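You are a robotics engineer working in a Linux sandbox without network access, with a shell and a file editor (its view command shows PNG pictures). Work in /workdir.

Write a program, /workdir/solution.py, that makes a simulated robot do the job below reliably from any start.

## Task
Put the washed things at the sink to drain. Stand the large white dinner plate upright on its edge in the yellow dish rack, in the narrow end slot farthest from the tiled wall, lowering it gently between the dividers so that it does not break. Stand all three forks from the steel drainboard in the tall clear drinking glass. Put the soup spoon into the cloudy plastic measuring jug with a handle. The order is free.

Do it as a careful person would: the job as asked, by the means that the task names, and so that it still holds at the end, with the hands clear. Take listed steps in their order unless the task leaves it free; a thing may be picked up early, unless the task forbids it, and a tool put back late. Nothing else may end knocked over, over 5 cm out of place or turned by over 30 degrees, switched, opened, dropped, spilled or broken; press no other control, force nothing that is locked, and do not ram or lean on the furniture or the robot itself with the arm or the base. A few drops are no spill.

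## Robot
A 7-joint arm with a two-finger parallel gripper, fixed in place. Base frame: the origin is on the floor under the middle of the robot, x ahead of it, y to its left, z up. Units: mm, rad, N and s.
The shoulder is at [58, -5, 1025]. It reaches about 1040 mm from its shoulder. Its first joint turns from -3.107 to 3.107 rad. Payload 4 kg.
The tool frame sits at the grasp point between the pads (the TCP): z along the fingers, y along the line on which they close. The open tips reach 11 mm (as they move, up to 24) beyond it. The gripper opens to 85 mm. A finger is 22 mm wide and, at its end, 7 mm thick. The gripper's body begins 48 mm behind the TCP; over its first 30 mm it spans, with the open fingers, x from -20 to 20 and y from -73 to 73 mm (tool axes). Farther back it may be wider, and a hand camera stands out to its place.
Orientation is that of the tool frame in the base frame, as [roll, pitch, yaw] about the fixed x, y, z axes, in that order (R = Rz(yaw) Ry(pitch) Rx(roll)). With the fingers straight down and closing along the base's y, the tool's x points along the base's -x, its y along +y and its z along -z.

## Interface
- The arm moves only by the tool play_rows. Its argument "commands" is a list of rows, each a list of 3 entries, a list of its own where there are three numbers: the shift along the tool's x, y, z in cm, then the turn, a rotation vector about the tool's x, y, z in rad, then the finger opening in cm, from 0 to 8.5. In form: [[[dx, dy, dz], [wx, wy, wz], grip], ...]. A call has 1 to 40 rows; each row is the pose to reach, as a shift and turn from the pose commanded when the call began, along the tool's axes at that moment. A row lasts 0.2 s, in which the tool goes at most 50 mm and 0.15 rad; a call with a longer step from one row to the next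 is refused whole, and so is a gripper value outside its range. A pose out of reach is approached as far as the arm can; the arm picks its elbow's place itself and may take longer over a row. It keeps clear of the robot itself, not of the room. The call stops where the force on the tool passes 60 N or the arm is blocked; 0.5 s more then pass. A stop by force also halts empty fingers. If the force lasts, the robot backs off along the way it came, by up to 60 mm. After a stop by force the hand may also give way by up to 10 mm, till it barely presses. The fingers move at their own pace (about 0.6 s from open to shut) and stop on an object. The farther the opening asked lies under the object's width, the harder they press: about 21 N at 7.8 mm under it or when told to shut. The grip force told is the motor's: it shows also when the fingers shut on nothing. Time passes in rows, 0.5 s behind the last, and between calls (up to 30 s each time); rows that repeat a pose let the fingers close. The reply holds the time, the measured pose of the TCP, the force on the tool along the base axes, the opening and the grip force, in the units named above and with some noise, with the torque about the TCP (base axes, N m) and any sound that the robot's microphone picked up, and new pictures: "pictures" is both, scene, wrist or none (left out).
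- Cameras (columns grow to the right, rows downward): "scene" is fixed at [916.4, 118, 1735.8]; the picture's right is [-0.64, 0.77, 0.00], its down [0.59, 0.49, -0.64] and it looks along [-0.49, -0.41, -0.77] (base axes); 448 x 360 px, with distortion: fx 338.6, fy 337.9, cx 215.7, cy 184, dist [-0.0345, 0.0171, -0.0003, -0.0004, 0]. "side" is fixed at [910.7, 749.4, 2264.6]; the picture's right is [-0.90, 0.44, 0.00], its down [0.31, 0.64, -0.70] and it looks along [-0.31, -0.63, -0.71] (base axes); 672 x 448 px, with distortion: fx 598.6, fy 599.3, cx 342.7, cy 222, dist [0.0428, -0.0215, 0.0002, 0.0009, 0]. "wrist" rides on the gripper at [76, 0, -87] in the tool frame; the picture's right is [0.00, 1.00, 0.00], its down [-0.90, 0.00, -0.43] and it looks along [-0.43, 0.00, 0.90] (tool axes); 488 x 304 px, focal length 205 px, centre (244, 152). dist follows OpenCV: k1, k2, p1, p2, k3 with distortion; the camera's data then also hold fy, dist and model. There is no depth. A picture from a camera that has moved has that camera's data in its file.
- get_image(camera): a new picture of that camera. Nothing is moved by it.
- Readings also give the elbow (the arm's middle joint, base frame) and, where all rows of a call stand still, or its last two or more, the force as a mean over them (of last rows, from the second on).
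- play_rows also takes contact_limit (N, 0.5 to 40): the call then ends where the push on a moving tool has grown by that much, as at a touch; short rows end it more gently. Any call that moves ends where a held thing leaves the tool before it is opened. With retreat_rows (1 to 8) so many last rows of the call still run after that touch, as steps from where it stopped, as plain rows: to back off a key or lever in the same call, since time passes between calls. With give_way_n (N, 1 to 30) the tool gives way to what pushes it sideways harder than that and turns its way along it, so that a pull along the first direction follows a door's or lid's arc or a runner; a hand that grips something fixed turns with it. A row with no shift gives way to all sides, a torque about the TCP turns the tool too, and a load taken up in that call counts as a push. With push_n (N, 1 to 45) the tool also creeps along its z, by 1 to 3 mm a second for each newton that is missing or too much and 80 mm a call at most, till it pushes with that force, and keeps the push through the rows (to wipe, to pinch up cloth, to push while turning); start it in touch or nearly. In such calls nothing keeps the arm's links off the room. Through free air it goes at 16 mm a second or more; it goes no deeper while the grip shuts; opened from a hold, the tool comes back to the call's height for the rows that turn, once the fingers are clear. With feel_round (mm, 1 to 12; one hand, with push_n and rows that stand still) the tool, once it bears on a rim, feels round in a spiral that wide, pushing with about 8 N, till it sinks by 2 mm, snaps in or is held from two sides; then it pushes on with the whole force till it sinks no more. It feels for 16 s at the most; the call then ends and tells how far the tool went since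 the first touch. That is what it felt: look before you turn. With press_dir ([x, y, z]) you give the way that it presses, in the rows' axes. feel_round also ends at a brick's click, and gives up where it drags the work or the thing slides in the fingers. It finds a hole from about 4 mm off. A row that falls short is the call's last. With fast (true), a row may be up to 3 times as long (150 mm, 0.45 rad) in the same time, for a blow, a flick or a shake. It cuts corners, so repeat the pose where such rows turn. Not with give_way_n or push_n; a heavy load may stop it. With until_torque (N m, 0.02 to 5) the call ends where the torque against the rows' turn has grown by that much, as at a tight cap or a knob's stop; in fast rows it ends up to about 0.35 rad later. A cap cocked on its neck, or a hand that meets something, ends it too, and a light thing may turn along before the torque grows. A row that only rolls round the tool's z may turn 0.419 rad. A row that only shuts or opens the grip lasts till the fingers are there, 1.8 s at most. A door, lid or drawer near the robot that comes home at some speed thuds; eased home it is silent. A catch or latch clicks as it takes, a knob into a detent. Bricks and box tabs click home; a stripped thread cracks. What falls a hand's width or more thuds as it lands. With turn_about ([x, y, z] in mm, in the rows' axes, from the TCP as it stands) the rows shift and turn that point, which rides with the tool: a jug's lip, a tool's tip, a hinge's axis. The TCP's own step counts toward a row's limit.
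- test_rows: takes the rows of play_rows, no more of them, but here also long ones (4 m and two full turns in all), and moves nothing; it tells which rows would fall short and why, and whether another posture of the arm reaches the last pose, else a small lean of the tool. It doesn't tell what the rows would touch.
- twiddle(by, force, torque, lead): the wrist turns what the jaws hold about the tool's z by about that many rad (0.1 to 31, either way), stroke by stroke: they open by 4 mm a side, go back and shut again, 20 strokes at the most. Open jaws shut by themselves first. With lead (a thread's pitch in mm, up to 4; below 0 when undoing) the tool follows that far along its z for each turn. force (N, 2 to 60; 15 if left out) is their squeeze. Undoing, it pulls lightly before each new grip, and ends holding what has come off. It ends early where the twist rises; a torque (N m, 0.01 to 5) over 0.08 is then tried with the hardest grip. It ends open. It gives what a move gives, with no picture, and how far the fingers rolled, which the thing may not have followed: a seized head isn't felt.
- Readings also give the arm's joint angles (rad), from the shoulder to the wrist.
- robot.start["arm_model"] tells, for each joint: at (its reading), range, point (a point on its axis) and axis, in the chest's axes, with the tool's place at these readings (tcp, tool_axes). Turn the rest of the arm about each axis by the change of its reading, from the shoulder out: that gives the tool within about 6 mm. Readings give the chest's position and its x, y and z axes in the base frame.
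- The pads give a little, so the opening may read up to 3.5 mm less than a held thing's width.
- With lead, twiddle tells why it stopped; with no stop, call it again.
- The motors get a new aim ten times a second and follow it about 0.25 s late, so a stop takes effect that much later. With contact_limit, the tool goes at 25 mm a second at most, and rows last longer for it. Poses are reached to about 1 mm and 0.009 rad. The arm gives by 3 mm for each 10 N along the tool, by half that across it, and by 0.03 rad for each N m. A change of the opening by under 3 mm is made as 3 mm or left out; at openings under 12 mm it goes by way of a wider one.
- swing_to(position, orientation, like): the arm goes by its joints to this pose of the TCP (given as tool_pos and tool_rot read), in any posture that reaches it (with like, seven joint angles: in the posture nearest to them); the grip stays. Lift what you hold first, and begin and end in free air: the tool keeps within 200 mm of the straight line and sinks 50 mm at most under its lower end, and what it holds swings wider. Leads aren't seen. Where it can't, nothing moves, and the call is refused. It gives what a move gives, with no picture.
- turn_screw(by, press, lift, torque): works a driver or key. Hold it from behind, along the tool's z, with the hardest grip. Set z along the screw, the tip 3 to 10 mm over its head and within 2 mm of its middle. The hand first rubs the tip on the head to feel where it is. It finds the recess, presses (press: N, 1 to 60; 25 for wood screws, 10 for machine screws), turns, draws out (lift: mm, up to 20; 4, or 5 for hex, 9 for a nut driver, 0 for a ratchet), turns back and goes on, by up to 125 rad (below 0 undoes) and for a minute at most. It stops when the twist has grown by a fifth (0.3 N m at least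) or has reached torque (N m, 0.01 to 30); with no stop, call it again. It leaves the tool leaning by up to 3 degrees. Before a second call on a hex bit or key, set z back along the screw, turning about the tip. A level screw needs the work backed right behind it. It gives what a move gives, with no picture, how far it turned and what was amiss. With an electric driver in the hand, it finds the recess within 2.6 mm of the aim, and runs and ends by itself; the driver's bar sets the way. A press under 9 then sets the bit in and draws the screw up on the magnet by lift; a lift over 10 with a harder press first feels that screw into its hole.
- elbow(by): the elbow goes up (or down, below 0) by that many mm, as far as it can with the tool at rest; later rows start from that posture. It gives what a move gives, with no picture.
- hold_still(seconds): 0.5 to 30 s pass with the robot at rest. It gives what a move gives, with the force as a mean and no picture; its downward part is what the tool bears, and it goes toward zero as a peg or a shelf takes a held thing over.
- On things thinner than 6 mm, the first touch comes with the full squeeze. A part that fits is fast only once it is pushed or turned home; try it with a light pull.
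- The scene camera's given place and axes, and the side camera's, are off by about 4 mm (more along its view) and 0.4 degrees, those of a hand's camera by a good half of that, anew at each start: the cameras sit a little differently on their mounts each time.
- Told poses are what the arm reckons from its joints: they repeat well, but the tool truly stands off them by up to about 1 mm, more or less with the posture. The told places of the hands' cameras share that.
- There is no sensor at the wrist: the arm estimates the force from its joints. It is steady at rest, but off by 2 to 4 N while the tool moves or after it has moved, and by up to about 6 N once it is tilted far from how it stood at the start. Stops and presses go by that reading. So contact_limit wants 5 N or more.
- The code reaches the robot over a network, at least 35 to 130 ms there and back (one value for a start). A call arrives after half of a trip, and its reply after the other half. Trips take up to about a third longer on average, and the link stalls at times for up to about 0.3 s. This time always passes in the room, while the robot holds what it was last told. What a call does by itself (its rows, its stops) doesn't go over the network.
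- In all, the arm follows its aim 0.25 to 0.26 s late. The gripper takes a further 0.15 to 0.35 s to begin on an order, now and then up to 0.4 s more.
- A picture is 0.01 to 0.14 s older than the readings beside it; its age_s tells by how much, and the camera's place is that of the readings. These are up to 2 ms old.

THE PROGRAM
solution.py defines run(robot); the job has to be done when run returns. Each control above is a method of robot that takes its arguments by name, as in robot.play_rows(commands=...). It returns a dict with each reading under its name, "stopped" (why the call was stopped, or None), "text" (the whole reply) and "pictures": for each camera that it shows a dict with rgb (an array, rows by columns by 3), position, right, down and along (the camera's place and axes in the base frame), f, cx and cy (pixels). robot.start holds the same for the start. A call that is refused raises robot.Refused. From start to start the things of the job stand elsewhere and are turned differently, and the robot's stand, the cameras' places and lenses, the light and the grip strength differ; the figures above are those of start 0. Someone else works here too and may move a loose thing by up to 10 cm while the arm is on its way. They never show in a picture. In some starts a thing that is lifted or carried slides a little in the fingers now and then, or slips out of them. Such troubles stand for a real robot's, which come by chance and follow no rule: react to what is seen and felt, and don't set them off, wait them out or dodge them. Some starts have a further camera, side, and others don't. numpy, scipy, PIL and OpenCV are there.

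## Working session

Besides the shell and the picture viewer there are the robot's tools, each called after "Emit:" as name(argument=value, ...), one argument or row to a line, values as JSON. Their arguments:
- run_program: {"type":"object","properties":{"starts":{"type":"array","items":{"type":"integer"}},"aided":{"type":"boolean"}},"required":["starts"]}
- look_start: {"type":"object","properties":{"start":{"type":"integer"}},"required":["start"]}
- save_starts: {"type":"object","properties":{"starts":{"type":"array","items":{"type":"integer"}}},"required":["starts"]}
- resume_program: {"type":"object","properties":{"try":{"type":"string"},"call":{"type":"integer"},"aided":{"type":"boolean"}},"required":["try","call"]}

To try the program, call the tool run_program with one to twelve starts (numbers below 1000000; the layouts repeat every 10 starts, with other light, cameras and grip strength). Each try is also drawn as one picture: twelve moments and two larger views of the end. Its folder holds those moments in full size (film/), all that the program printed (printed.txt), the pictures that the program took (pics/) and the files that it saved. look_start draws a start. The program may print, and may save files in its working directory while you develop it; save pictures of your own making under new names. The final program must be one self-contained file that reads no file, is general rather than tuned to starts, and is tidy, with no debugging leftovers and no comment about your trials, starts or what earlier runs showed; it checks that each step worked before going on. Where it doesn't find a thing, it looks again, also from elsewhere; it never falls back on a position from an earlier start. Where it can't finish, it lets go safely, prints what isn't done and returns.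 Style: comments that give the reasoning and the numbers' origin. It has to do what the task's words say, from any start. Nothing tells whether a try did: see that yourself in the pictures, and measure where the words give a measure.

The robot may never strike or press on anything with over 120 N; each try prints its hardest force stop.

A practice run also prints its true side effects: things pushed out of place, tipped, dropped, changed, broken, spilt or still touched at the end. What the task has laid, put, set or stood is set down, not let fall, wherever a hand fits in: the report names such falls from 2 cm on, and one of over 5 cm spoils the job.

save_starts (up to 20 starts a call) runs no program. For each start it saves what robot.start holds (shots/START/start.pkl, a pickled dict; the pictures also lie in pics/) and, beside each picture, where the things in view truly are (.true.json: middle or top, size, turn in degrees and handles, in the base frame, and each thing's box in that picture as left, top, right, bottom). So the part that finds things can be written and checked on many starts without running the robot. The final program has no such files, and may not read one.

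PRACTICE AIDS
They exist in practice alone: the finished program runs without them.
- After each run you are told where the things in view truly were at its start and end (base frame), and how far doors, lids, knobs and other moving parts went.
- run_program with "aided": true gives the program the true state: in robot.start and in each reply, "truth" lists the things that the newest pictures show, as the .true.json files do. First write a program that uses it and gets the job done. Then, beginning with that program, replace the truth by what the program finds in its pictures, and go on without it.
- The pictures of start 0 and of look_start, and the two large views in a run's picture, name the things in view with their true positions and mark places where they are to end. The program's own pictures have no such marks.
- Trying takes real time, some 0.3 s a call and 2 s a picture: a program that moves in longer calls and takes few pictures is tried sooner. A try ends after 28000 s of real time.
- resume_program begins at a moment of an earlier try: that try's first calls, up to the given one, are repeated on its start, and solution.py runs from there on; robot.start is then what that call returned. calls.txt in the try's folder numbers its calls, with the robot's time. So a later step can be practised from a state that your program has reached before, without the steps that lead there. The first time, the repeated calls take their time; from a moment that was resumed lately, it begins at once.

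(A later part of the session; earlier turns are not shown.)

```bash
cd /workdir && cat src/60_find.py src/70_ways.py
```

```text
# --------------------------------------------------------------------------
# Finding things
# --------------------------------------------------------------------------

def find_mount(views):
    """How far the hand camera sits off its told place, from where the open fingers show.

    Along its view that can be 8 mm, too much for the rim of a plate. What the camera is
    turned by, about 0.2 degrees, goes into this shift and leaves 1 mm at the board."""
    lines = [[(x, side * y, z) for x, y, z in line] for side in (-1, 1) for line in (
        [(-10.7, 42.5, -25), (-10.7, 42.5, 7)], [(-8, 42.5, 11.1), (8, 42.5, 11.1)],
        [(10.5, 44.2, 7), (10.5, 44.2, -25.5), (10.5, 49.4, -25.5), (10.5, 49.4, 7)])]
    fingers = rigid(strokes(lines, 2.5))
    view = views[0].within(views[0].tool)
    view.edges = np.mean([other.edges for other in views], 0)     # only the hand stays put
    view.clear[:] = 1
    turn = pose(turn=CAMERA[:3, :3])
    found, score = climb(lambda wheres: support([view], fingers, wheres @ inverse(turn)),
                         turn, (0.7, 0.7, 1.5, 0, 0, 0), 21)
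    return -found[:3, 3] if score > 0.4 else np.zeros(3)


def rack_score(views, wheres):
    """The edges of walls and hoops fix the rack's place. Hoops and floor repeat, so the
    colour decides among look-alikes: all of the rim in view has to be yellow."""
    rim = SHAPES["rack"](wheres, None)[0][..., :RIM_POINTS:4, :]
    stray = [sample(view.clear * (1 - ndimage.grey_dilation(view.yellow, 3)), view.pixels(rim)) for view in views]
    return support(views, SHAPES["rack"], wheres) - 0.3 * np.mean(stray, (0, -1))


def find_rack(view):
    """The rack's pose in the base frame, to about a centimetre, and its score."""
    count, blobs, stats, _ = cv2.connectedComponentsWithStats(ndimage.grey_closing(view.yellow, 15).astype(np.uint8))
    found = [(None, 0)]
    for k in 1 + np.nonzero(stats[1:, cv2.CC_STAT_AREA] > 3000)[0]:
        points = view.point(np.argwhere(blobs == k)[::5, ::-1], COUNTER + RACK_TOP / 2)
        # Nearly all edges of the crate run along its sides.
        headings = np.radians(np.arange(0, 180, 1.0))
        votes = np.array([(np.maximum(view.evidence(points, level(a))[0], 0) ** 6).sum() for a in headings])
        heading = headings[np.argmax(votes[:90] + votes[90:])]
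        # The crate is square. The robot stands before the drainboard, which tells the sides apart.
        starts = pose(np.median(points, 0) - RACK_TOP / 2 * Z, turns(Z, heading + np.arange(4) * math.pi / 2))
        start = starts[np.argmax(inverse(starts)[:, :3, 3] @ (1, -2, 0))]
        rack = climb(lambda wheres: rack_score([view], wheres), start, (4, 4, 0, 0, 0, 0), 91)[0]
        found.append(climb(lambda wheres: rack_score([view], wheres), rack, (3, 3, 0, 0, 0, 0.008), 11))
    return max(found, key=lambda rack: rack[1])


def first_rack(robot):
    """The rack's rough pose in the base frame. It scores 0.3 and more, a wrong fit under 0.2."""
    pictures = robot.start["pictures"]
    for _ in range(4):
        for camera in sorted(pictures):     # the fixed cameras, which show it whole, come first
            rack, score = find_rack(View(pictures[camera]))
            if score > 0.24:
                return rack
        # The hand starts in free air, fingers down. Higher up it sees more and hides less.
        robot.play_rows(commands=[[[0, 0, -k], [0, 0, 0.12 * k], 8.5] for k in range(1, 5)], contact_limit=10)
        pictures = {camera: robot.get_image(camera=camera)["pictures"][camera] for camera in pictures}
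    raise Trouble("the dish rack is not to be seen")


def refit_rack(views, rack):
    """The rack's pose near a known one, and its score. It may have been moved by 10 cm."""
    def score(wheres):
        return rack_score(views, wheres)

    near = climb(score, rack, (3, 3, 0, 0, 0, 0.008), 17)
    if near[1] > 0.3:
        return near
    far = climb(score, climb(score, rack, (4, 4, 0, 0, 0, 0), 55)[0], (3, 3, 0, 0, 0, 0.012), 15)
    return max(near, far, key=lambda found: found[1])


def grid(xs, ys, step, z=0):
    x, y = np.meshgrid(np.arange(*xs, step), np.arange(*ys, step))
    return np.stack([x, y, np.full(x.shape, z)], -1).astype(float)


def peaks(scores, apart, count):
    """The indices of the highest local maxima."""
    found = np.argwhere(scores == ndimage.maximum_filter(scores, apart))
    return [tuple(index) for index in found[np.argsort(-scores[tuple(found.T)])[:count]]]


def find_vessel(views, vessel):
    """A vessel at its likeliest place on the board, and its score."""
    spots = grid((BOARD_X[0] + vessel.foot, BOARD_X[1] - vessel.foot), (BOARD_Y[0], BOARD_Y[1] - vessel.foot), 4)
    scores = support(views, SHAPES[vessel.name], pose(spots))
    return max((refit_vessel(views, Thing(vessel, pose(spots[index]))) for index in peaks(scores, 9, 3)),
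               key=lambda found: found[1])


def refit_vessel(views, thing):
    """A vessel's pose within a few mm of where it is thought to be, and its score."""
    thing, score = fit(views, thing, (1.5, 1.5, 0, 0, 0, 0), 5)
    if thing.kind is JUG:
        turned = thing.where @ nudges((0, 0, 0, 0, 0, math.pi / 60), 121)
        thing = Thing(JUG, turned[np.argmax(support(views, handle_shape, turned))])
    return thing, score


def find_pieces(views):
    """The cutlery that lies on the board.

    The views' edges are pooled on a plan of the board and searched for handles at all
    headings. Each find is then tried as a whole fork and spoon, either way up."""
    plan = grid(BOARD_X, (BOARD_Y[0] - 20, BOARD_Y[1]), 2, 7)
    seen = 0.5 + sum(view.evidence(plan, X)[1] for view in views)
    pooled = [(sum(view.evidence(plan, way)[0] for view in views) / seen).astype(np.float32)
              for way in (X, unit(X + Y))]
    points, tangents = strokes([[(-52, side * 9.3, 0), (45, side * 3.5, 0)] for side in (-1, 1)]
                               + [[(-52, -9.3, 0), (-58, 0, 0), (-52, 9.3, 0)]], 2)
    headings = np.radians(np.arange(0, 360, 4))
    scores = np.zeros((len(headings),) + seen.shape, np.float32)
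    for score, heading in zip(scores, headings):
        x, y = (30 + np.round(points @ turns(Z, heading).T / 2).astype(int)).T[:2]
        doubled = 2 * (heading + np.arctan2(tangents[:, 1], tangents[:, 0]))
        for field, weights in zip(pooled, (np.cos(doubled), np.sin(doubled))):
            kernel = np.zeros((61, 61), np.float32)
            np.add.at(kernel, (y, x), weights)
            score += cv2.filter2D(field, -1, kernel, borderType=cv2.BORDER_CONSTANT)
    fits = []
    for k, row, column in peaks(scores, (15, 9, 9), 20):
        where = pose(plan[row, column] * (1, 1, 0), turns(Z, headings[k])) @ pose(40 * X)
        fits += [fit(views, Thing(kind, where), (4, 1.5, 0, 0, 0, 0.02), 7) for kind in CUTLERY]
    # A real piece scores 0.54 and more, anything else under 0.44. A fork passes as well for a
    # spoon, whose outline is plainer, while a spoon beats a fork's outline by 0.3.
    pieces = []
    for piece, score in sorted(fits, key=lambda found: 0.13 * (found[0].kind.vessel is JUG) - found[1]):
        spine = place(piece.where, np.linspace(-90, 90, 10)[:, None] * X)
        if score > 0.48 and all((rod(*place(other.where, [-95 * X, 95 * X]), 12)(spine) < 0).mean() < 0.35
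                                for other in pieces):
            pieces.append(piece)
    return pieces


def find_plate(views):
    """The plate as it lies on the rack or on the board, and its score."""
    spots = np.array([grid((-150, 350), (-180, 180), 5, z)
                      for z in (PLATE_DEPTH, HOOP_TOP + PLATE_DEPTH, RACK_TOP + PLATE_DEPTH)])
    scores = np.array([support(views, plate_shape, pose(layer)) for layer in spots])
    fits = [fit(views, Thing(PLATE, pose(spots[index])), (4, 4, 4, 0.04, 0.04, 0), 7)
            for index in peaks(scores, (3, 9, 9), 4)]
    return max(fits, key=lambda found: found[1])


def refit_held(view, thing):
    """A held thing's seat in the tool's frame, and its score.

    Between the pads it can slide and turn in their plane. A picture tells a turn from a
    slide toward the camera but poorly, so each slide costs a little: 3 mm a twentieth of
    a good score. That leaves a fork's tip uncertain by 2 mm. The plate is seen nearly
    edge on, which shows only how it is tilted; that is also what matters in the slot."""
    view = view.within(view.tool)
    if thing.kind is PLATE:
        pads, searches = pose(12 * Z, thing.where[:3, :3]), [((0, 0, 0.8, 0.012, 0.012, 0), 13)]
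    else:
        pads, searches = pose(12 * Z), [((1.2, 0, 1.2, 0, 0.02, 0), 17), ((0.8, 0.6, 0.8, 0.012, 0.008, 0.012), 5)]
    own = inverse(pads) @ thing.where

    def score(wheres):
        slide = ((wheres[..., :3, 3] - 12 * Z) ** 2).sum(-1)
        return support([view], SHAPES[thing.kind.name], wheres @ own) - 0.003 * slide

    for steps, count in searches:
        pads, best = climb(score, pads, steps, count)
    return Thing(thing.kind, pads @ own), best


# --------------------------------------------------------------------------
# Grips and ways
# --------------------------------------------------------------------------

HOVER = 200         # the TCP's height between swings and descents: the pads clear the glass
PLATE_OPENING = 22  # 8 mm to spare on either side of the rim

Grip = namedtuple("Grip", "tool opening cost")      # tool: in the frame of a lying piece


def lowest_corner(tool, opening):
    """The height of the pads' lowest corner."""
    corners = [(x, side * (opening / 2 + 7), finger_tip(opening)) for x in (-11, 11) for side in (-1, 1)]
    return place(tool, corners)[:, 2].min()


def grip_on(kind, x, lean, side=1, roll=0, cost=0.0):
    """A grip across a lying piece at x, with the pads' lowest corners on the board.

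    The fingers point toward the head by lean, are turned about the piece by roll (both in
    degrees) and are open by 7 mm a side. The camera is over the head for side 1 and over
    the handle for side -1."""
    half, top = profile(kind, x)
    lean, opening = math.radians(lean), 2 * half + 14
    turn = axes(X * math.sin(lean) - Z * math.cos(lean), side * X)
    tips = np.array([x + 8 * math.sin(lean), 0, 11 * abs(math.sin(lean))])
    spine = pose((top - 1) * Z)
    tool = (spine @ pose(turn=turns(X, math.radians(roll))) @ inverse(spine)
            @ pose(tips - finger_tip(opening) * turn[:, 2], turn))
    return Grip(shifted(tool, -lowest_corner(tool, opening) * Z), opening, cost)


def stowing_grips(kind):
    """Grips 160 mm from the tip, which can then reach the floor of the glass. The hand
    leans far enough for its camera to show the head, and so how the piece sits."""
    return [grip_on(kind, -60, lean, cost=cost) for lean, cost in ((42, 0), (49, 0.3), (35, 0.4), (28, 1.2))]


def shifting_grips(kind):
    """Grips for laying a piece down elsewhere; best upright and near its middle.

    Rolled, the hand keeps off what stands beside the piece. The pads hold up to 18 degrees
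    of that, but only where the piece arches so high that the upper one still covers it."""
    grips = []
    for x, lean, side, roll in itertools.product((-80, -62, -45, -28, -3, 12), range(-45, 46, 9), (1, -1),
                                                 (0, 8, -8, 15, -15)):
        half, top = profile(kind, x)
        if not roll or (2 * half + 14) * math.sin(math.radians(abs(roll))) < top - 4:
            grips.append(grip_on(kind, x, lean, side, roll, abs(x) / 60 + abs(lean) / 40 + abs(roll) / 5))
    return grips


def presses(kind):
    """The shut fingers with a level edge of their tips on a piece's back, to drag it.
    It keeps its heading best when pressed over its centre of mass, near x = 0."""
    corners = np.array([(x, y, finger_tip(0)) for x in (-11, 11) for y in (-7, 7)])
    grips = []
    for x, heading, lean, spin in itertools.product((-85, -50, 0, 50), np.radians(np.arange(0, 360, 30)),
                                                    np.radians((12, 28, 42)), range(4)):
        turn = axes(level(heading) * math.sin(lean) - Z * math.cos(lean), level(heading + spin * math.pi / 2))
        tips = corners @ turn.T
        edge = tips[np.argsort(tips[:, 2])[:2]].mean(0)
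        grips.append(Grip(pose((x, 0, profile(kind, x)[1]) - edge, turn), 0, lean + abs(x) / 40))
    return grips


def descents(tool, shoulder):
    """Ways down to a tool pose near the board, of eight poses each; the last 25 mm are upright.

    They run straight down or along the fingers. For places at the end of the arm's reach
    they slant from its side, or begin with the hand leaning toward it."""
    low = shifted(tool, 25 * Z)
    homes = turns(Z, (-0.7, 0, 0.7)) @ unit((shoulder - tool[:3, 3]) * (1, 1, 0))
    tops = [shifted(low, out * (HOVER - low[2, 3]) / out[2]) for out in (Z, -tool[:3, 2], *(Z + 0.7 * homes))]
    tops += [pose(tops[0][:3, 3], turns(np.cross(Z, home), lean) @ tool[:3, :3])
             for home, lean in zip(homes[[0, 1, 1, 2]], (0.6, 0.35, 0.65, 0.6))]
    return np.array([[top, *between(top, low, 6), tool] for top in tops])


def slant(way):
    """The cost of a descent for not being plainly upright."""
    return np.linalg.norm(way[0, :2, 3] - way[6, :2, 3]) / 300 + apart(way[0], way[6])[1]


def insertion(kind, centre, heading, lift):
    """Poses of a piece from over its vessel's mouth down to lift above its floor.

    The tip keeps to the near side and the handle leans away from the hand, toward
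    heading. So each piece comes to rest on the far rim, clear of the next one's way."""
    vessel, far = kind.vessel, level(heading)
    tip = np.array([kind.stations[-1, 0], 0, kind.stations[-1, 2] - 1])
    near, tilt = (12, 8) if vessel is GLASS else (16, 16)
    poses = []
    for height, share in ((225, 0.3), (vessel.height + 12, 0.4), (vessel.height / 2, 0.8),
                          (vessel.floor + lift, 1)):
        angle = math.radians(share * tilt)
        turn = axes(Z * math.sin(angle) - far * math.cos(angle), -Z)
        poses.append(pose(centre - share * near * far + height * Z - turn @ tip, turn))
    return np.array(poses)


def over_board(points, margin=0):
    x, y = points[..., 0], points[..., 1]
    return (x > BOARD_X[0] + margin) & (y > BOARD_Y[0] + margin)


def sight(tools, spots, height, loaded):
    """How well the hand camera at each tool pose shows a thing of this height at each spot, 0 to 1."""
    cameras = tools @ CAMERA
    eyes, good = cameras[:, None, :3, 3], 1.0
    for z in (0, height):
        own = place(inverse(cameras), spots + z * Z)
        aside, down = np.moveaxis(own[..., :2] / np.maximum(own[..., 2:], 1e-3), -1, 0)
        # The picture spans 1.19 by 0.74 each way, less the thing's width. The fingers fill
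        # its lower middle, and a held piece its middle column.
        good = good * ((abs(aside) < 1.0) & (down > -0.58) & (down < np.interp(abs(aside), (0.6, 0.9), (-0.05, 0.3)))
                       & (abs(aside) >= 0.27 * loaded))
    off = eyes - (spots + height / 2 * Z)
    good = good * np.interp(np.linalg.norm(off, axis=-1), (320, 600), (1, 0))
    if height:
        # The glass shows best from 20 to 40 degrees off upright, with the bare board behind it.
        good = good * np.interp(np.hypot(off[..., 0], off[..., 1]) / off[..., 2], (0.1, 0.4, 0.85, 1.4), (0.3, 1, 1, 0.2))
        behind = spots + (spots - eyes) * height / (eyes[..., 2:] - height)
        good = good * np.where(over_board(behind, 30) & over_board(spots + off * RACK_TOP / eyes[..., 2:] * X), 1, 0.45)
    return good


def plate_grip(azimuth, pitch):
    """The tool on the plate's rim, in the plate's frame. It points inward and down by
    pitch, and the TCP lies 11 mm within the edge, half way through the 5 mm thick rim."""
    out = level(azimuth)
    return pose((PLATE_RADIUS - 11) * out - 8.4 * Z,
                axes(-out * math.cos(pitch) - Z * math.sin(pitch), np.cross(out, Z)))


def hanging(heading, pitch, x, y, load):
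    """The tool over x, y with its load 25 mm above the rack. Its x axis stays level,
    so that the plate's weight never twists it between the pads."""
    ahead = level(heading)
    turn = axes(ahead * math.cos(pitch) - Z * math.sin(pitch), np.cross(Z, ahead))
    return pose((x, y, RACK_TOP + 25 - (load[:, :3] @ turn[2] - load[:, 3]).min()), turn)
```

```bash
cd /workdir && sed -n 1,330p src/80_job.py
```

```text
# --------------------------------------------------------------------------
# The job
# --------------------------------------------------------------------------

# A way to get at a piece; onward is the posture that is to follow it.
Pick = namedtuple("Pick", "piece grip way onward cost")


class Job:
    def __init__(self, robot):
        self.arm = Arm(robot, first_rack(robot))
        self.planner = self.arm.planner
        self.random = np.random.default_rng(1)
        self.rack, self.plate = np.eye(4), None     # their poses
        self.vessels = {}       # the pose of each
        self.astray = set()     # the vessels that a picture has failed to show at their poses
        self.pieces = []        # the cutlery that lies on the board; empty: it has to be surveyed
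        self.stowed = {GLASS: 0, JUG: 0}
        self.leaning = {}       # the heading toward which the handles lean in each vessel
        self.held = None        # the thing in the fingers, placed in the tool's frame
        self.board = 0.0        # the height at which the pads last felt the board
        self.way = None         # the poses of the tool that were last planned
        self.back = []          # the poses through which the hand gets back into free air
        self.eyes = []          # the places from which it has looked
        self.failures = 0       # troubles and drags since the last success

    # ---- knowing where things are

    def mark(self, filled=False):
        """Enter the loose things among the planner's obstacles; filled: as if both vessels held something."""
        obstacles = self.planner.obstacles = fittings(self.rack)
        for vessel, where in self.vessels.items():
            obstacles[vessel.name] = [drum(where, vessel.mouth + 4, 0, vessel.height)]
            if vessel is JUG:
                handle = place(where, JUG_HANDLE)
                obstacles[vessel.name] += [rod(a, b, 12) for a, b in zip(handle, handle[1:])]
            if filled or self.stowed[vessel]:
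                obstacles["handles in " + vessel.name] = [
                    drum(where, vessel.mouth + 25, vessel.height, vessel.height + 50)]
        for piece in self.pieces:
            ends = place(piece.where, [(-88, 0, 2), (20, 0, 5), (48, 0, 0), (80, 0, 0)])
            obstacles[id(piece)] = [rod(*ends[:2], 10), rod(*ends[2:], piece.kind.stations[:, 1].max())]
        if self.plate is not None:
            obstacles["plate"] = [drum(self.plate, PLATE_RADIUS, -PLATE_DEPTH, 0)]

    def look(self):
        """Take a picture, with an eye to the vessels. In full view they score 0.24 and more,
        and the place that one has been moved from mostly under 0.15."""
        view = self.arm.look()
        for vessel in itertools.starmap(Thing, self.vessels.items()):
            plain = self.unveiled([view], vessel.kind is GLASS)
            if shown(*plain, vessel) > 0.6 and refit_vessel(plain, vessel)[1] < 0.17:
                self.astray.add(vessel.kind)
        return view

    def peer(self, spots, height=0, wanted=(1,), onward=None):
        """Go where the camera best shows things of this height at the spots, each as much
        as it is wanted, and take a picture. A place just looked from is a poor choice."""
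        count, spots = 700, np.reshape(spots, (-1, 3))
        aims = spots[self.random.choice(len(spots), count, p=wanted / np.sum(wanted))] + height / 2 * Z
        heading, spin, far, up, aside = self.random.uniform(
            (0, 0, 50, 290, -0.6), (2 * math.pi, 2 * math.pi, 260, 440, 0.6), (count, 5)).T
        eyes = aims * (1, 1, 0) + far[:, None] * level(heading) + up[:, None] * Z
        # The aim goes into the upper part of the picture, which the fingers leave free.
        gaze = pose(CAMERA[:3, 3], turns(X, aside) @ axes((-0.2, 0, 0.98), X))
        tools = pose(eyes, axes(aims - eyes, level(spin))) @ inverse(gaze)
        gain = sight(tools, spots, height, bool(self.held)) @ wanted
        costs = 8 * (1 - gain / gain.max())
        for eye in self.eyes[-4:]:
            costs += np.maximum(150 - np.linalg.norm(eyes - eye, axis=1), 0) / 40
        if not self.carry(tools[gain > 0, None], costs[gain > 0], onward):
            raise Trouble("the arm finds no place to look from")
        view = self.look()
        self.eyes.append(view.eye)
        return view

    def unveiled(self, views, jug=True):
        """The views without what the jug and the held thing cover."""
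        balls = carried(self.vessels[JUG], vessel_balls(JUG)) if jug and JUG in self.vessels else np.zeros((0, 4))
        return [view.without(balls, carried(view.tool, self.arm.load)) for view in views]

    def look_at_rack(self):
        """Find the rack and the plate that lies on it, to 2 mm.

        The first look also sets the hand camera's mount and the frame of reckoning."""
        arm, views = self.arm, []
        arm.grip(85)
        spots = place(self.rack, grid((-120, 230), (-200, 130), 40, RACK_TOP).reshape(-1, 3))
        for _ in range(3):
            views += [self.peer(spots, 0, np.ones(len(spots))) for _ in range(2)]
            if self.plate is None:
                arm.mount = arm.mount + find_mount(views)
                views = [arm.view(view.picture, view.gap) for view in views]
            (rack, rack_seen), (plate, plate_seen) = refit_rack(views, self.rack), find_plate(views)
            if rack_seen > 0.25 and plate_seen > 0.5:
                if self.plate is None:
                    arm.reframe(arm.to_base @ rack)
                    self.plate = inverse(rack) @ plate.where
                else:
                    self.rack, self.plate = rack, plate.where
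                return self.mark()
        raise Trouble("the plate is not to be seen lying on the rack")

    def locate(self, vessel, guess, onward=None):
        """Make sure of a vessel's place: fresh pictures have to bear out a guess.

        The glass mostly scores 0.4 and more. Chance gives up to 0.33 in one picture and less
        in several, so each further look lowers the bar."""
        views = []
        for looks in range(1, 7):
            views += self.unveiled([self.peer(guess[:3, 3], vessel.height, onward=onward)], vessel is GLASS)
            found, score = refit_vessel(views, Thing(vessel, guess))
            if score > 0.38 - 0.02 * looks:
                self.vessels[vessel] = found.where
                self.astray.discard(vessel)
                return self.mark()
            guess = find_vessel(views, vessel)[0].where
        raise Trouble(f"the {vessel.name} is not to be seen")

    def missing(self, vessel):
        """How many of a vessel's pieces are neither in it nor seen lying."""
        return WANTED[vessel] - self.stowed[vessel] - sum(piece.kind.vessel is vessel for piece in self.pieces)

    def survey(self):
        """Find all that is on the drainboard. Eight pictures show each part of it about three
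        times; while a piece is missing, more are taken."""
        self.arm.grip(85)
        spots = grid((BOARD_X[0] + 40, BOARD_X[1] - 30), (BOARD_Y[0] + 20, BOARD_Y[1] - 40), 35).reshape(-1, 3)
        views, wanted = [], np.ones(len(spots))
        for count in (8, 4, 4):
            for height in (GLASS.height, 0) * (count // 2):
                views.append(self.peer(spots, height, wanted))
                wanted *= 1 - 0.35 * sum(sight(views[-1].tool[None], spots, z, False)[0] for z in (0, GLASS.height))
            self.locate(JUG, find_vessel(views, JUG)[0].where)
            plain = self.unveiled(views)
            self.pieces = find_pieces(plain)
            # The strong edges of cutlery could pass for the glass's faint ones.
            for view, piece in itertools.product(plain, self.pieces):
                view.hide(carried(piece.where, cutlery_balls(piece.kind)))
            self.locate(GLASS, find_vessel(plain, GLASS)[0].where)
            if all(self.missing(vessel) <= 0 for vessel in WANTED):
                break

    # ---- moving and holding

    def carry(self, ways, costs, onward=None):
        """Swing to the beginning of the handiest way, which is then self.way. Returns whether
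        that worked. A held piece stays over the board if it can, in case it slips."""
        rules = [None]
        if self.held:
            rules.insert(0, lambda tools: over_board((tools @ self.held.where)[..., :3, 3], 20))
        self.back = []
        for rule in rules:
            number = self.arm.reach(ways, costs, rule, onward)
            self.check_grip()
            if number is not None:
                self.way = ways[number]
                return True
        return False

    def descend(self, ways, costs=0.0, onward=None):
        """Go down the handiest of these ways, to 25 mm over its end at the board."""
        if not len(ways) or not self.carry(ways, costs, onward):
            raise Trouble("the arm finds no way down to the board")
        self.look()
        if self.astray:
            vessel = self.astray.pop()
            self.locate(vessel, self.vessels[vessel])
            raise Trouble(f"the {vessel.name} was not where it had been")
        self.back = self.way[[6, 0]]
        self.move(self.way[6], contact_limit=8)

    def move(self, *goals, **options):
        """A straight move that has to arrive."""
        arrived = self.arm.line(*goals, **options)
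        self.check_grip()
        if not arrived:
            raise Trouble(f"a move ended early ({self.arm.reply['stopped'] or 'out of reach'})")

    def hold(self, thing):
        self.held = thing
        self.arm.load = np.zeros((0, 4)) if thing is None else carried(
            thing.where, plate_balls() if thing.kind is PLATE else cutlery_balls(thing.kind))

    def check_grip(self):
        """Nothing here is thinner than 2.4 mm, so shut fingers have lost their load."""
        if self.held and self.arm.gap < 1:
            name = self.held.kind.name
            self.hold(None)
            raise Trouble(f"the {name} has slipped out of the fingers")

    def check_seat(self):
        """See how the held thing sits in the fingers (it scores 0.4 and more). Returns how far it has slid."""
        self.check_grip()
        seen, score = refit_held(self.look(), self.held)
        if score < 0.28:
            raise Trouble(f"the {self.held.kind.name} does not sit in the fingers as it should")
        before = self.arm.load
        self.hold(seen)
        return np.linalg.norm(self.arm.load - before, axis=1).max()

    def feel_board(self, tool):
        """Lower the pads until they touch the board, then ease off by a millimetre."""
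        arm = self.arm
        self.move(shifted(tool, (self.board + 6) * Z), contact_limit=8)
        if arm.line(shifted(tool, (self.board - 6) * Z), step=1, contact_limit=5):
            raise Trouble("the fingers do not find the board")
        height = arm.tool[2, 3] - tool[2, 3]
        if height > self.board + 4:
            raise Trouble("the fingers have landed on something")
        self.board = height
        self.move(shifted(tool, (height + 1) * Z))

    # ---- planning for cutlery

    def free_descents(self, piece, grip, shift=(0, 0, 0)):
        """The ways down to a grip on a piece (or beside it by shift) that are free for the
        hand and, if the fingers are to close on it, for the piece on the way up."""
        planner, skip, balls = self.planner, (id(piece),), hand_balls(grip.opening)
        ways = descents(shifted(piece.where @ grip.tool, shift), planner.chain.points[1])
        ways = ways[planner.hand_room(ways, balls[PAD_BALLS:], skip).min(1) > 4]
        ways = ways[planner.swing_room(ways[:, 0], balls) > 16]
        free = planner.hand_room(ways, balls[:PAD_BALLS], skip + ("counter",)).min(1) > 2
        if grip.opening:
            load = carried(inverse(grip.tool), cutlery_balls(piece.kind))
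            room = planner.hand_room(ways, load, skip + ("counter",))
            free &= room.min(1) > np.minimum(4, room[:, -1] - 1)
        return ways[free]

    def picks(self, piece, grips, pull=None):
        """Picks of a piece that the arm can follow, with the best of these grips that have any.
        With pull, their ways go on by that shift and from there up again."""
        tools = piece.where @ np.array([grip.tool for grip in grips])[:, None]
        if pull is not None:
            tools = pose(np.outer((0, 0.5, 1), pull)) @ tools
        numbers = self.planner.sieve(tools, min(grip.opening for grip in grips), (id(piece),))
        grips = sorted((grips[k] for k in numbers), key=lambda grip: grip.cost)
        for first in range(0, len(grips), 8):
            options = [(grip, way) for grip in grips[first:first + 8] for way in self.free_descents(piece, grip)]
            if pull is not None:
                options = [(grip, np.concatenate([way, [shifted(way[-1], pull / 2)], up[::-1]])) for grip, way in options
                           for up in self.free_descents(piece, grip, pull)]
            if options:
                number, q, cost = self.planner.postures(np.array([way for _, way in options]), hand_balls(30))
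                cost += 0.5 * travel(self.arm.joints, q[:, 0])
                extra = [grip.cost + slant(way) for grip, way in options]
                if len(number):
                    return [Pick(piece, *options[k], q[n, 0], cost[n] + extra[k]) for n, k in enumerate(number)]
        return []

    def insertions(self, thing):
        """Ways of the tool that put a held piece into its vessel, and their costs.
        Each ends with the hand's way back."""
        vessel, balls = thing.kind.vessel, hand_balls(30)
        centre, inside = self.vessels[vessel][:3, 3], min(self.stowed[vessel], 2)
        skip = ("handles in " + vessel.name,)
        ways, costs = [], []
        for turn in np.radians(np.arange(-60, 61, 15) if inside else np.arange(0, 360, 15)):
            heading = turn + self.leaning.get(vessel, 0)
            # A later piece comes to stand on the heads of those before it.
            for lift in 2 + 3 * inside + np.arange(0, 13, 4):
                way = insertion(thing.kind, centre, heading, lift) @ inverse(thing.where)
                way = np.concatenate([way, [shifted(way[-1], 70 * Z - 50 * level(heading))]])
                if (self.planner.hand_room(way, balls, skip).min() > 1
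                        and self.planner.hand_room(way, balls, skip + (vessel.name,)).min() > 12):
                    ways.append(way)
                    costs.append(lift / 8 + 3 * abs(turn) * bool(inside))
                    break
        return np.reshape(ways, (-1, 5, 4, 4)), np.array(costs)

    def onward(self, thing):
        """The postures from which a held piece can go into its vessel, and their costs."""
        ways, costs = self.insertions(thing)
        number, q, cost = self.planner.postures(ways, hand_balls(30))
        return q[:, 0], cost + costs[number]

    def stowing_picks(self, pieces):
        """The picks from which these pieces can go straight into their vessels."""
        found = []
        for kind in CUTLERY:
            alike = [piece for piece in pieces if piece.kind is kind]
            for grip in stowing_grips(kind) if alike else ():
                q, cost = self.onward(Thing(kind, inverse(grip.tool)))
                for pick in (pick for piece in alike if len(q) for pick in self.picks(piece, [grip])):
                    costs = cost + travel(pick.onward, q)
                    found.append(pick._replace(onward=q[np.argmin(costs)], cost=pick.cost + costs.min()))
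        return found

    def dragging_picks(self, piece):
        """The ways to drag a piece, at best to where it can be taken from, else toward the arm."""
        planner, found, kind = self.planner, [], piece.kind
        planner.obstacles.pop(id(piece))
        for heading, far in itertools.product(np.radians(np.arange(0, 360, 30)), (40, 80, 130)):
            pull = far * piece.where[:3, :3] @ level(heading)
            path = pose(np.linspace(0, 1, 9)[:, None] * pull) @ piece.where
            room = planner.hand_room(path, cutlery_balls(kind), ("counter",))
            if room.min() > min(3, room[0] - 1) and over_board(place(path[-1], [100 * X, -100 * X]), 10).all():
                if picks := self.picks(piece, presses(kind), pull):
                    ease = min((pick.cost for pick in self.picks(Thing(kind, path[-1]), shifting_grips(kind))), default=12)
                    ease += np.linalg.norm(path[-1, :3, 3] - planner.chain.points[1]) / 60 - min(room[-1], 30) / 15
                    found += [pick._replace(onward=None, cost=pick.cost + ease) for pick in picks]
        self.mark()
        return found

    def urgent(self):
        """The pieces that can be taken now, but no more once handles stand out of both vessels."""
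        self.mark(filled=True)
        barred = [piece for piece in self.pieces if not self.picks(piece, shifting_grips(piece.kind))]
        self.mark()
        return [piece for piece in barred if self.picks(piece, shifting_grips(piece.kind))]

    def choose(self, picks):
        """The cheapest pick. After troubles chance has a say, so that not the same is tried over and over."""
        return min(picks, key=lambda pick: pick.cost + min(self.failures, 3) * self.random.random())

    # ---- handling cutlery

    def check_place(self, piece, leeway):
        """A lying piece as seen from close by. In full view it scores about 0.65, and under 0.4
        if it is amiss; the bar sinks as the hand and the jug hide more of it."""
        view, = self.unveiled([self.arm.look()])
        share = shown(view, piece)
        if share < 0.2:
            return piece
        seen, score = fit([view], piece, (2, 1, 0, 0, 0, 0.01), 13)
        if score < 0.5 * share / (share + 0.25) or apart(seen.where, piece.where)[0] > leeway:
            raise Trouble(f"the {piece.kind.name} is no longer where it was")
        return seen
```

```bash
cd /workdir && sed -n 331,650p src/80_job.py
```

```text
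    def come_down(self, pick):
        """Bring the hand to 25 mm over its place at a piece. Returns the piece as seen from there."""
        self.arm.grip(pick.grip.opening)
        self.descend(pick.way[None], onward=pick.onward)
        return self.check_place(pick.piece, 14)

    def take(self, pick):
        """Pick a piece off the board."""
        arm, kind = self.arm, pick.piece.kind
        piece = self.come_down(pick)
        self.feel_board(piece.where @ pick.grip.tool)
        lying = shifted(self.check_place(piece, 6).where, self.board * Z)
        arm.grip(0)
        # The handles are 7 to 19 mm wide.
        if not 5 < arm.gap < pick.grip.opening - 9:
            raise Trouble(f"the fingers have shut to {arm.gap:.0f} mm, which is not the {kind.name}'s width")
        # Closing has drawn the piece into the plane between the pads.
        seat = pick.grip.tool.copy()
        seat[[0, 2], 3] = (inverse(lying) @ arm.tool)[[0, 2], 3]
        self.hold(Thing(kind, inverse(seat)))
        self.pieces = [other for other in self.pieces if other is not pick.piece]
        self.mark()
        self.move(*pick.way[[6, 0]] @ inverse(pick.way[7]) @ arm.aim, step=12)

    def drag(self, pick):
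        """Draw a piece out of a place where the hand cannot close on it. Pressed with 10 N,
        it clings to the pads and slides on the steel. The next survey shows how far it came."""
        arm = self.arm
        tool = self.come_down(pick).where @ pick.grip.tool
        self.move(shifted(tool, 10 * Z), contact_limit=8)
        if arm.line(shifted(tool, -7 * Z), step=1, contact_limit=5):
            raise Trouble(f"the fingers do not find the {pick.piece.kind.name}")
        ahead, *up = pick.way[[9, 10, -1]] @ inverse(pick.way[7]) @ arm.aim
        self.move(arm.aim, ahead, step=8, push_n=10, press_dir=(-arm.aim[2, :3]).tolist())
        self.back, self.pieces = up, []
        self.move(*up, step=10)

    def lay_down(self):
        """Lay the held piece on a free part of the board where it is easy to take again."""
        arm, kind = self.arm, self.held.kind
        tool, opening = inverse(self.held.where), arm.gap + 10
        grip = Grip(shifted(tool, max(0, -lowest_corner(tool, opening)) * Z), opening, 0)
        x, y, heading = self.random.uniform((300, -200, 0), (600, 200, 2 * math.pi), (1500, 3)).T
        wheres = pose(np.column_stack([x, y, 0 * x]), turns(Z, heading))
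        rooms = self.planner.hand_room(wheres, cutlery_balls(kind), ("counter",))
        fine = np.nonzero((rooms > 20) & over_board(place(wheres, [100 * X, -100 * X]), 20).all(-1))[0]
        fine = fine[self.planner.sieve(wheres[fine, None] @ grip.tool, opening)][:50]
        spots = [Thing(kind, where) for where in wheres[fine]]
        again = self.stowing_picks(spots)
        options = [(way, min((pick.cost for pick in again if pick.piece is spot), default=20) + max(70 - room, 0) / 25)
                   for spot, room in zip(spots, rooms[fine]) for way in self.free_descents(spot, grip)]
        self.descend(np.array([way for way, _ in options]), np.array([cost + slant(way) for way, cost in options]))
        way = self.way
        # The first touch, of the piece or of the pads, ends the way down.
        arm.line(shifted(way[7], (self.board + 1) * Z), step=2, contact_limit=5)
        self.pieces.append(Thing(kind, way[7] @ inverse(grip.tool)))
        arm.grip(opening)
        self.hold(None)
        self.move(way[6], way[0])
        self.mark()

    def enter(self):
        """Bring the held piece half way into its vessel. Returns the whole way."""
        arm, kind = self.arm, self.held.kind
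        self.check_seat()
        q, cost = self.onward(self.held)
        onward = q[np.argmin(cost + travel(arm.joints, q))] if len(q) else None
        self.locate(kind.vessel, self.vessels[kind.vessel], onward)
        for _ in range(3):
            seat = self.held.where
            if not self.carry(*self.insertions(self.held)):
                raise Trouble(f"the arm cannot bring the {kind.name} into the {kind.vessel.name}")
            if self.check_seat() < 8:
                break
        path = self.way @ seat      # that of the piece, which stays as it is when the seat changes
        self.back = self.way[1::-1]
        self.move(*path[:2] @ inverse(self.held.where), step=10)
        self.check_seat()
        way = path @ inverse(self.held.where)
        self.back = way[2::-1]
        self.move(way[1], way[2], contact_limit=6)
        return way

    def stow(self):
        """Stand the held piece in its vessel."""
        arm, vessel = self.arm, self.held.kind.vessel
        way = self.enter()
        # Only from here does the camera show the vessel again. It mostly scores over 0.22
        # and an empty place mostly less; in doubt it is looked for anew.
        if fit(self.unveiled([arm.look()], False), Thing(vessel, self.vessels[vessel]), (1, 1, 0, 0, 0, 0), 9)[1] < 0.22:
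            self.move(way[1], way[0], step=10)
            way = self.enter()
        try:
            self.move(shifted(way[3], 20 * Z), contact_limit=6)
            arm.line(way[3], step=1.5, contact_limit=5)     # the tip may touch down earlier
            arm.grip(30)
            self.hold(None)
        finally:
            if not self.held:
                self.stowed[vessel] += 1
                self.leaning[vessel] = math.atan2(way[3, 1, 2], way[3, 0, 2])
        self.back = [way[4], shifted(way[4], 50 * Z)]
        self.move(*self.back, step=10)
        self.mark()

    def advance(self, pieces):
        """Stow one of these pieces, or else bring one to a better place. Returns False if none can be got at."""
        if picks := self.stowing_picks(pieces):
            self.take(self.choose(picks))
            self.stow()
            self.failures = 0
        elif picks := [pick for piece in pieces for pick in self.picks(piece, shifting_grips(piece.kind))]:
            self.take(self.choose(picks))
            self.lay_down()
        elif picks := [pick for piece in pieces for pick in self.dragging_picks(piece)]:
            self.drag(self.choose(picks))
            self.failures += 1
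        return bool(picks)

    def clear_board(self):
        """One step with the cutlery. Returns True once a survey finds none lying."""
        if self.plate is None:
            self.look_at_rack()
        if self.held:
            self.lay_down()
            self.pieces = []
        if not self.pieces:
            self.survey()
            if not self.pieces:
                if any(self.missing(vessel) > 0 for vessel in WANTED):
                    raise Trouble("a piece of cutlery is not to be seen")
                return True
        # Handles that stand out of the vessels bar ways to what lies behind them. So that comes
        # first and the spoon last, unless troubles hint that it is what hems a fork in.
        forks = [piece for piece in self.pieces if piece.kind.vessel is GLASS]
        groups = [self.urgent(), forks] if self.failures < 4 else []
        if not any(self.advance(pieces) for pieces in groups + [self.pieces]):
            raise Trouble("the hand cannot get at the cutlery that is left")
        return False

    # ---- the plate

    def plate_ways(self):
        """Ways of the tool from beside the plate's rim to its place in the slot, and their costs."""
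        flat = inverse(self.rack) @ pose(self.plate[:3, 3], axes(self.plate[:3, 2], self.rack[:3, 0]))
        ways, costs = [], []
        # Held steeper than the rim slopes, the lower finger's linkage can clear the hoops.
        # The best side is that over the aisle's front end, where the slot is.
        for azimuth, steeper in itertools.product(range(0, 360, 6), (6, 10, 14, 19, 25)):
            cost = steeper / 5 + abs(azimuth - 234) / 6
            azimuth, pitch = math.radians(azimuth), RIM_SLOPE + math.radians(steeper)
            grip = shifted(flat @ plate_grip(azimuth, pitch), 3 * Z)
            back = grip @ pose(-42 * Z)
            inward = self.rack @ np.concatenate([[shifted(back, 110 * Z), back], between(back, grip, 3),
                                                 [shifted(grip, 55 * Z)]])
            if self.planner.hand_room(inward, hand_balls(PLATE_OPENING), ("plate",)).min() < 3:
                continue
            load = carried(inverse(plate_grip(azimuth, RIM_SLOPE)), plate_balls())
            heading = azimuth - math.pi
            for x, y in ((90, -170), (40, -180), (40, -110)):
                stages = np.array([(heading, pitch, *grip[:2, 3]), (heading, math.pi / 2, x, y),
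                                   (-math.pi / 2, math.pi / 2, x, y),
                                   (-math.pi / 2, math.pi / 2 + RIM_SLOPE, 0, SLOT_BACK - 25)])
                steps = np.concatenate([np.linspace(a, b, 7)[1:] for a, b in zip(stages, stages[1:])])
                turning = self.rack @ np.array([hanging(*step, load) for step in steps])
                if self.planner.hand_room(turning, np.vstack([hand_balls(5), load]), ("plate",)).min() > 15:
                    down = shifted(turning[-1], -(RACK_TOP + 25 - RACK_FLOOR) * Z)
                    ways.append(np.concatenate([inward[[0, 1, 4, 5]], turning, [down]]))
                    costs.append(cost + min(self.failures, 3) * self.random.random())
        return np.reshape(ways, (-1, 23, 4, 4)), np.array(costs)

    def take_plate(self):
        """Close the fingers on the plate's rim. Returns the way on from there."""
        arm, plate = self.arm, Thing(PLATE, self.plate)
        arm.grip(PLATE_OPENING)
        if not self.carry(*self.plate_ways()):
            raise Trouble("the arm finds no way to take the plate")
        way = self.way
        self.back = way[1::-1]
        for stage, step in ((1, 20), (2, 3)):
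            plate, score = fit([arm.look()], plate, (1.5, 1.5, 1.5, 0.01, 0.01, 0), 5)
            shift = plate.where[:3, 3] - self.plate[:3, 3]
            if score < 0.45 or np.linalg.norm(shift) > 8:
                raise Trouble("the plate is no longer where it was")
            self.move(shifted(way[stage], shift), step=step, contact_limit=8)
        arm.grip(0)
        if not 2 < arm.gap < 12:
            raise Trouble("the fingers have not closed on the plate's rim")
        self.hold(Thing(PLATE, inverse(plate_grip(0, RIM_SLOPE))))
        self.planner.obstacles.pop("plate")
        return np.concatenate([[arm.aim], way[3:-1]])

    def lower_plate(self):
        """Set the plate down in the slot that it hangs over, with its back at the hoops."""
        arm = self.arm
        now = inverse(self.rack) @ arm.aim @ self.held.where
        upright = Rot.align_vectors([-Y], [now[:3, 2]])[0].as_matrix() @ now[:3, :3]

        def tool(clear, height):
            """The plate clear mm from the hoops behind it and height over the rack's floor."""
            middle = (0, SLOT_BACK - PLATE_DEPTH - clear, RACK_FLOOR + PLATE_RADIUS + height)
            return self.rack @ pose(middle, upright) @ inverse(self.held.where)

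        # The slot is 16 mm wider than the plate. If that meets a hoop, it tries to either side.
        for clear in (8, 3, 13):
            self.move(tool(clear, RACK_TOP + 10), step=8, rest=3)
            self.back = [arm.aim]
            if arm.line(tool(clear, 14), contact_limit=7):
                break
            self.check_grip()
        else:
            raise Trouble("the plate does not go into the slot")
        self.move(tool(2, 14), step=2, rest=3)
        # The floor takes over the plate's 5 N of weight.
        hanging_force = arm.force[2]
        for height in range(12, -20, -2):
            self.move(tool(2, height), step=1, rest=3)
            if arm.force[2] > hanging_force + 3:
                return
        raise Trouble("the plate does not reach the rack's floor")

    def rack_plate(self):
        """Stand the plate in the end slot. Returns True once it is seen standing there."""
        arm = self.arm
        self.look_at_rack()
        way = self.take_plate()
        try:
            self.move(shifted(way[0], 15 * Z), step=3, rest=0)
            self.move(way[1], step=8)
            self.check_seat()
            self.back = []
            self.move(*way[2:], step=15)
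            self.check_seat()
            self.lower_plate()
        except Trouble:
            if self.held:       # it goes back the way it came, to where it lay
                self.withdraw()
                nearest = np.argmin([sum(np.multiply(apart(tool, arm.aim), (1, 200))) for tool in way])
                arm.line(*way[max(nearest, 1):0:-1], step=15)
                arm.line(way[0], step=2, contact_limit=7)
                arm.grip(PLATE_OPENING)
                self.hold(None)
                self.back = self.way[1::-1]
            raise
        # Let go, it leans back over the hoops by 14 degrees, until its foot meets those in
        # front. It follows the rear finger there, so the hand opens little by little.
        hinge = self.rack @ pose((0, SLOT_BACK, HOOP_TOP))
        placed = hinge @ pose(turn=turns(X, -0.22)) @ inverse(hinge) @ arm.tool @ self.held.where
        for opening in range(13, 86, 8):
            arm.grip(opening)
        self.hold(None)
        self.plate = placed
        self.mark()
        self.back = [arm.aim @ pose(-130 * Z)]
        self.move(*self.back, step=10)
        views = [arm.look()]
        for _ in range(3):
            plate, score = fit(views, Thing(PLATE, placed), (5, 5, 3, 0.035, 0.035, 0), 7)
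            own = inverse(self.rack) @ plate.where
            # Between the hoops it can lean by 16 degrees at the most.
            if score > 0.4 and own[1, 2] < -0.93 and HOOP_Y[0] < own[1, 3] < HOOP_Y[1] and own[2, 3] < 150:
                return True
            views.append(self.peer(placed[:3, 3]))
        raise Trouble("the plate is not seen standing in the slot")

    # ---- the whole

    def withdraw(self):
        """After a trouble, get the hand back into free air the way it came."""
        arm = self.arm
        if self.held is None and arm.opening == 0 and arm.gap > 1:
            arm.grip(arm.gap + 14)
        for goal in self.back:
            if goal[2, 3] > arm.aim[2, 3] + 2:
                arm.line(goal, contact_limit=15)
        self.back = []

    def persist(self, step, patience):
        """Repeat a step until it is done. Returns False after so many troubles in a row."""
        self.failures = 0
        for _ in range(60):
            try:
                if step():
                    return True
            except Trouble as trouble:
                print(f"Trouble: {trouble}.")
                self.withdraw()
                self.failures += 1
                if self.failures >= patience:
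                    break
                if not self.held:
                    self.pieces = []
        return False

    def free_hand(self):
        if self.held:
            self.lay_down()
        return True

    def work(self):
        undone = []
        cleared = self.persist(self.clear_board, 12)
        for vessel, name in ((GLASS, "forks"), (JUG, "spoon")):
            if not cleared or self.stowed[vessel] < WANTED[vessel]:
                undone.append(f"{self.stowed[vessel]} of {WANTED[vessel]} {name} put into the {vessel.name}")
        if not (self.persist(self.free_hand, 4) and self.persist(self.rack_plate, 5)):
            undone.append("the plate does not stand in the end slot")
        print("Not done: " + "; ".join(undone) if undone else "All done.")


def run(robot):
    try:
        Job(robot).work()
    except Trouble as trouble:
        print(f"Nothing is done: {trouble}.")
```

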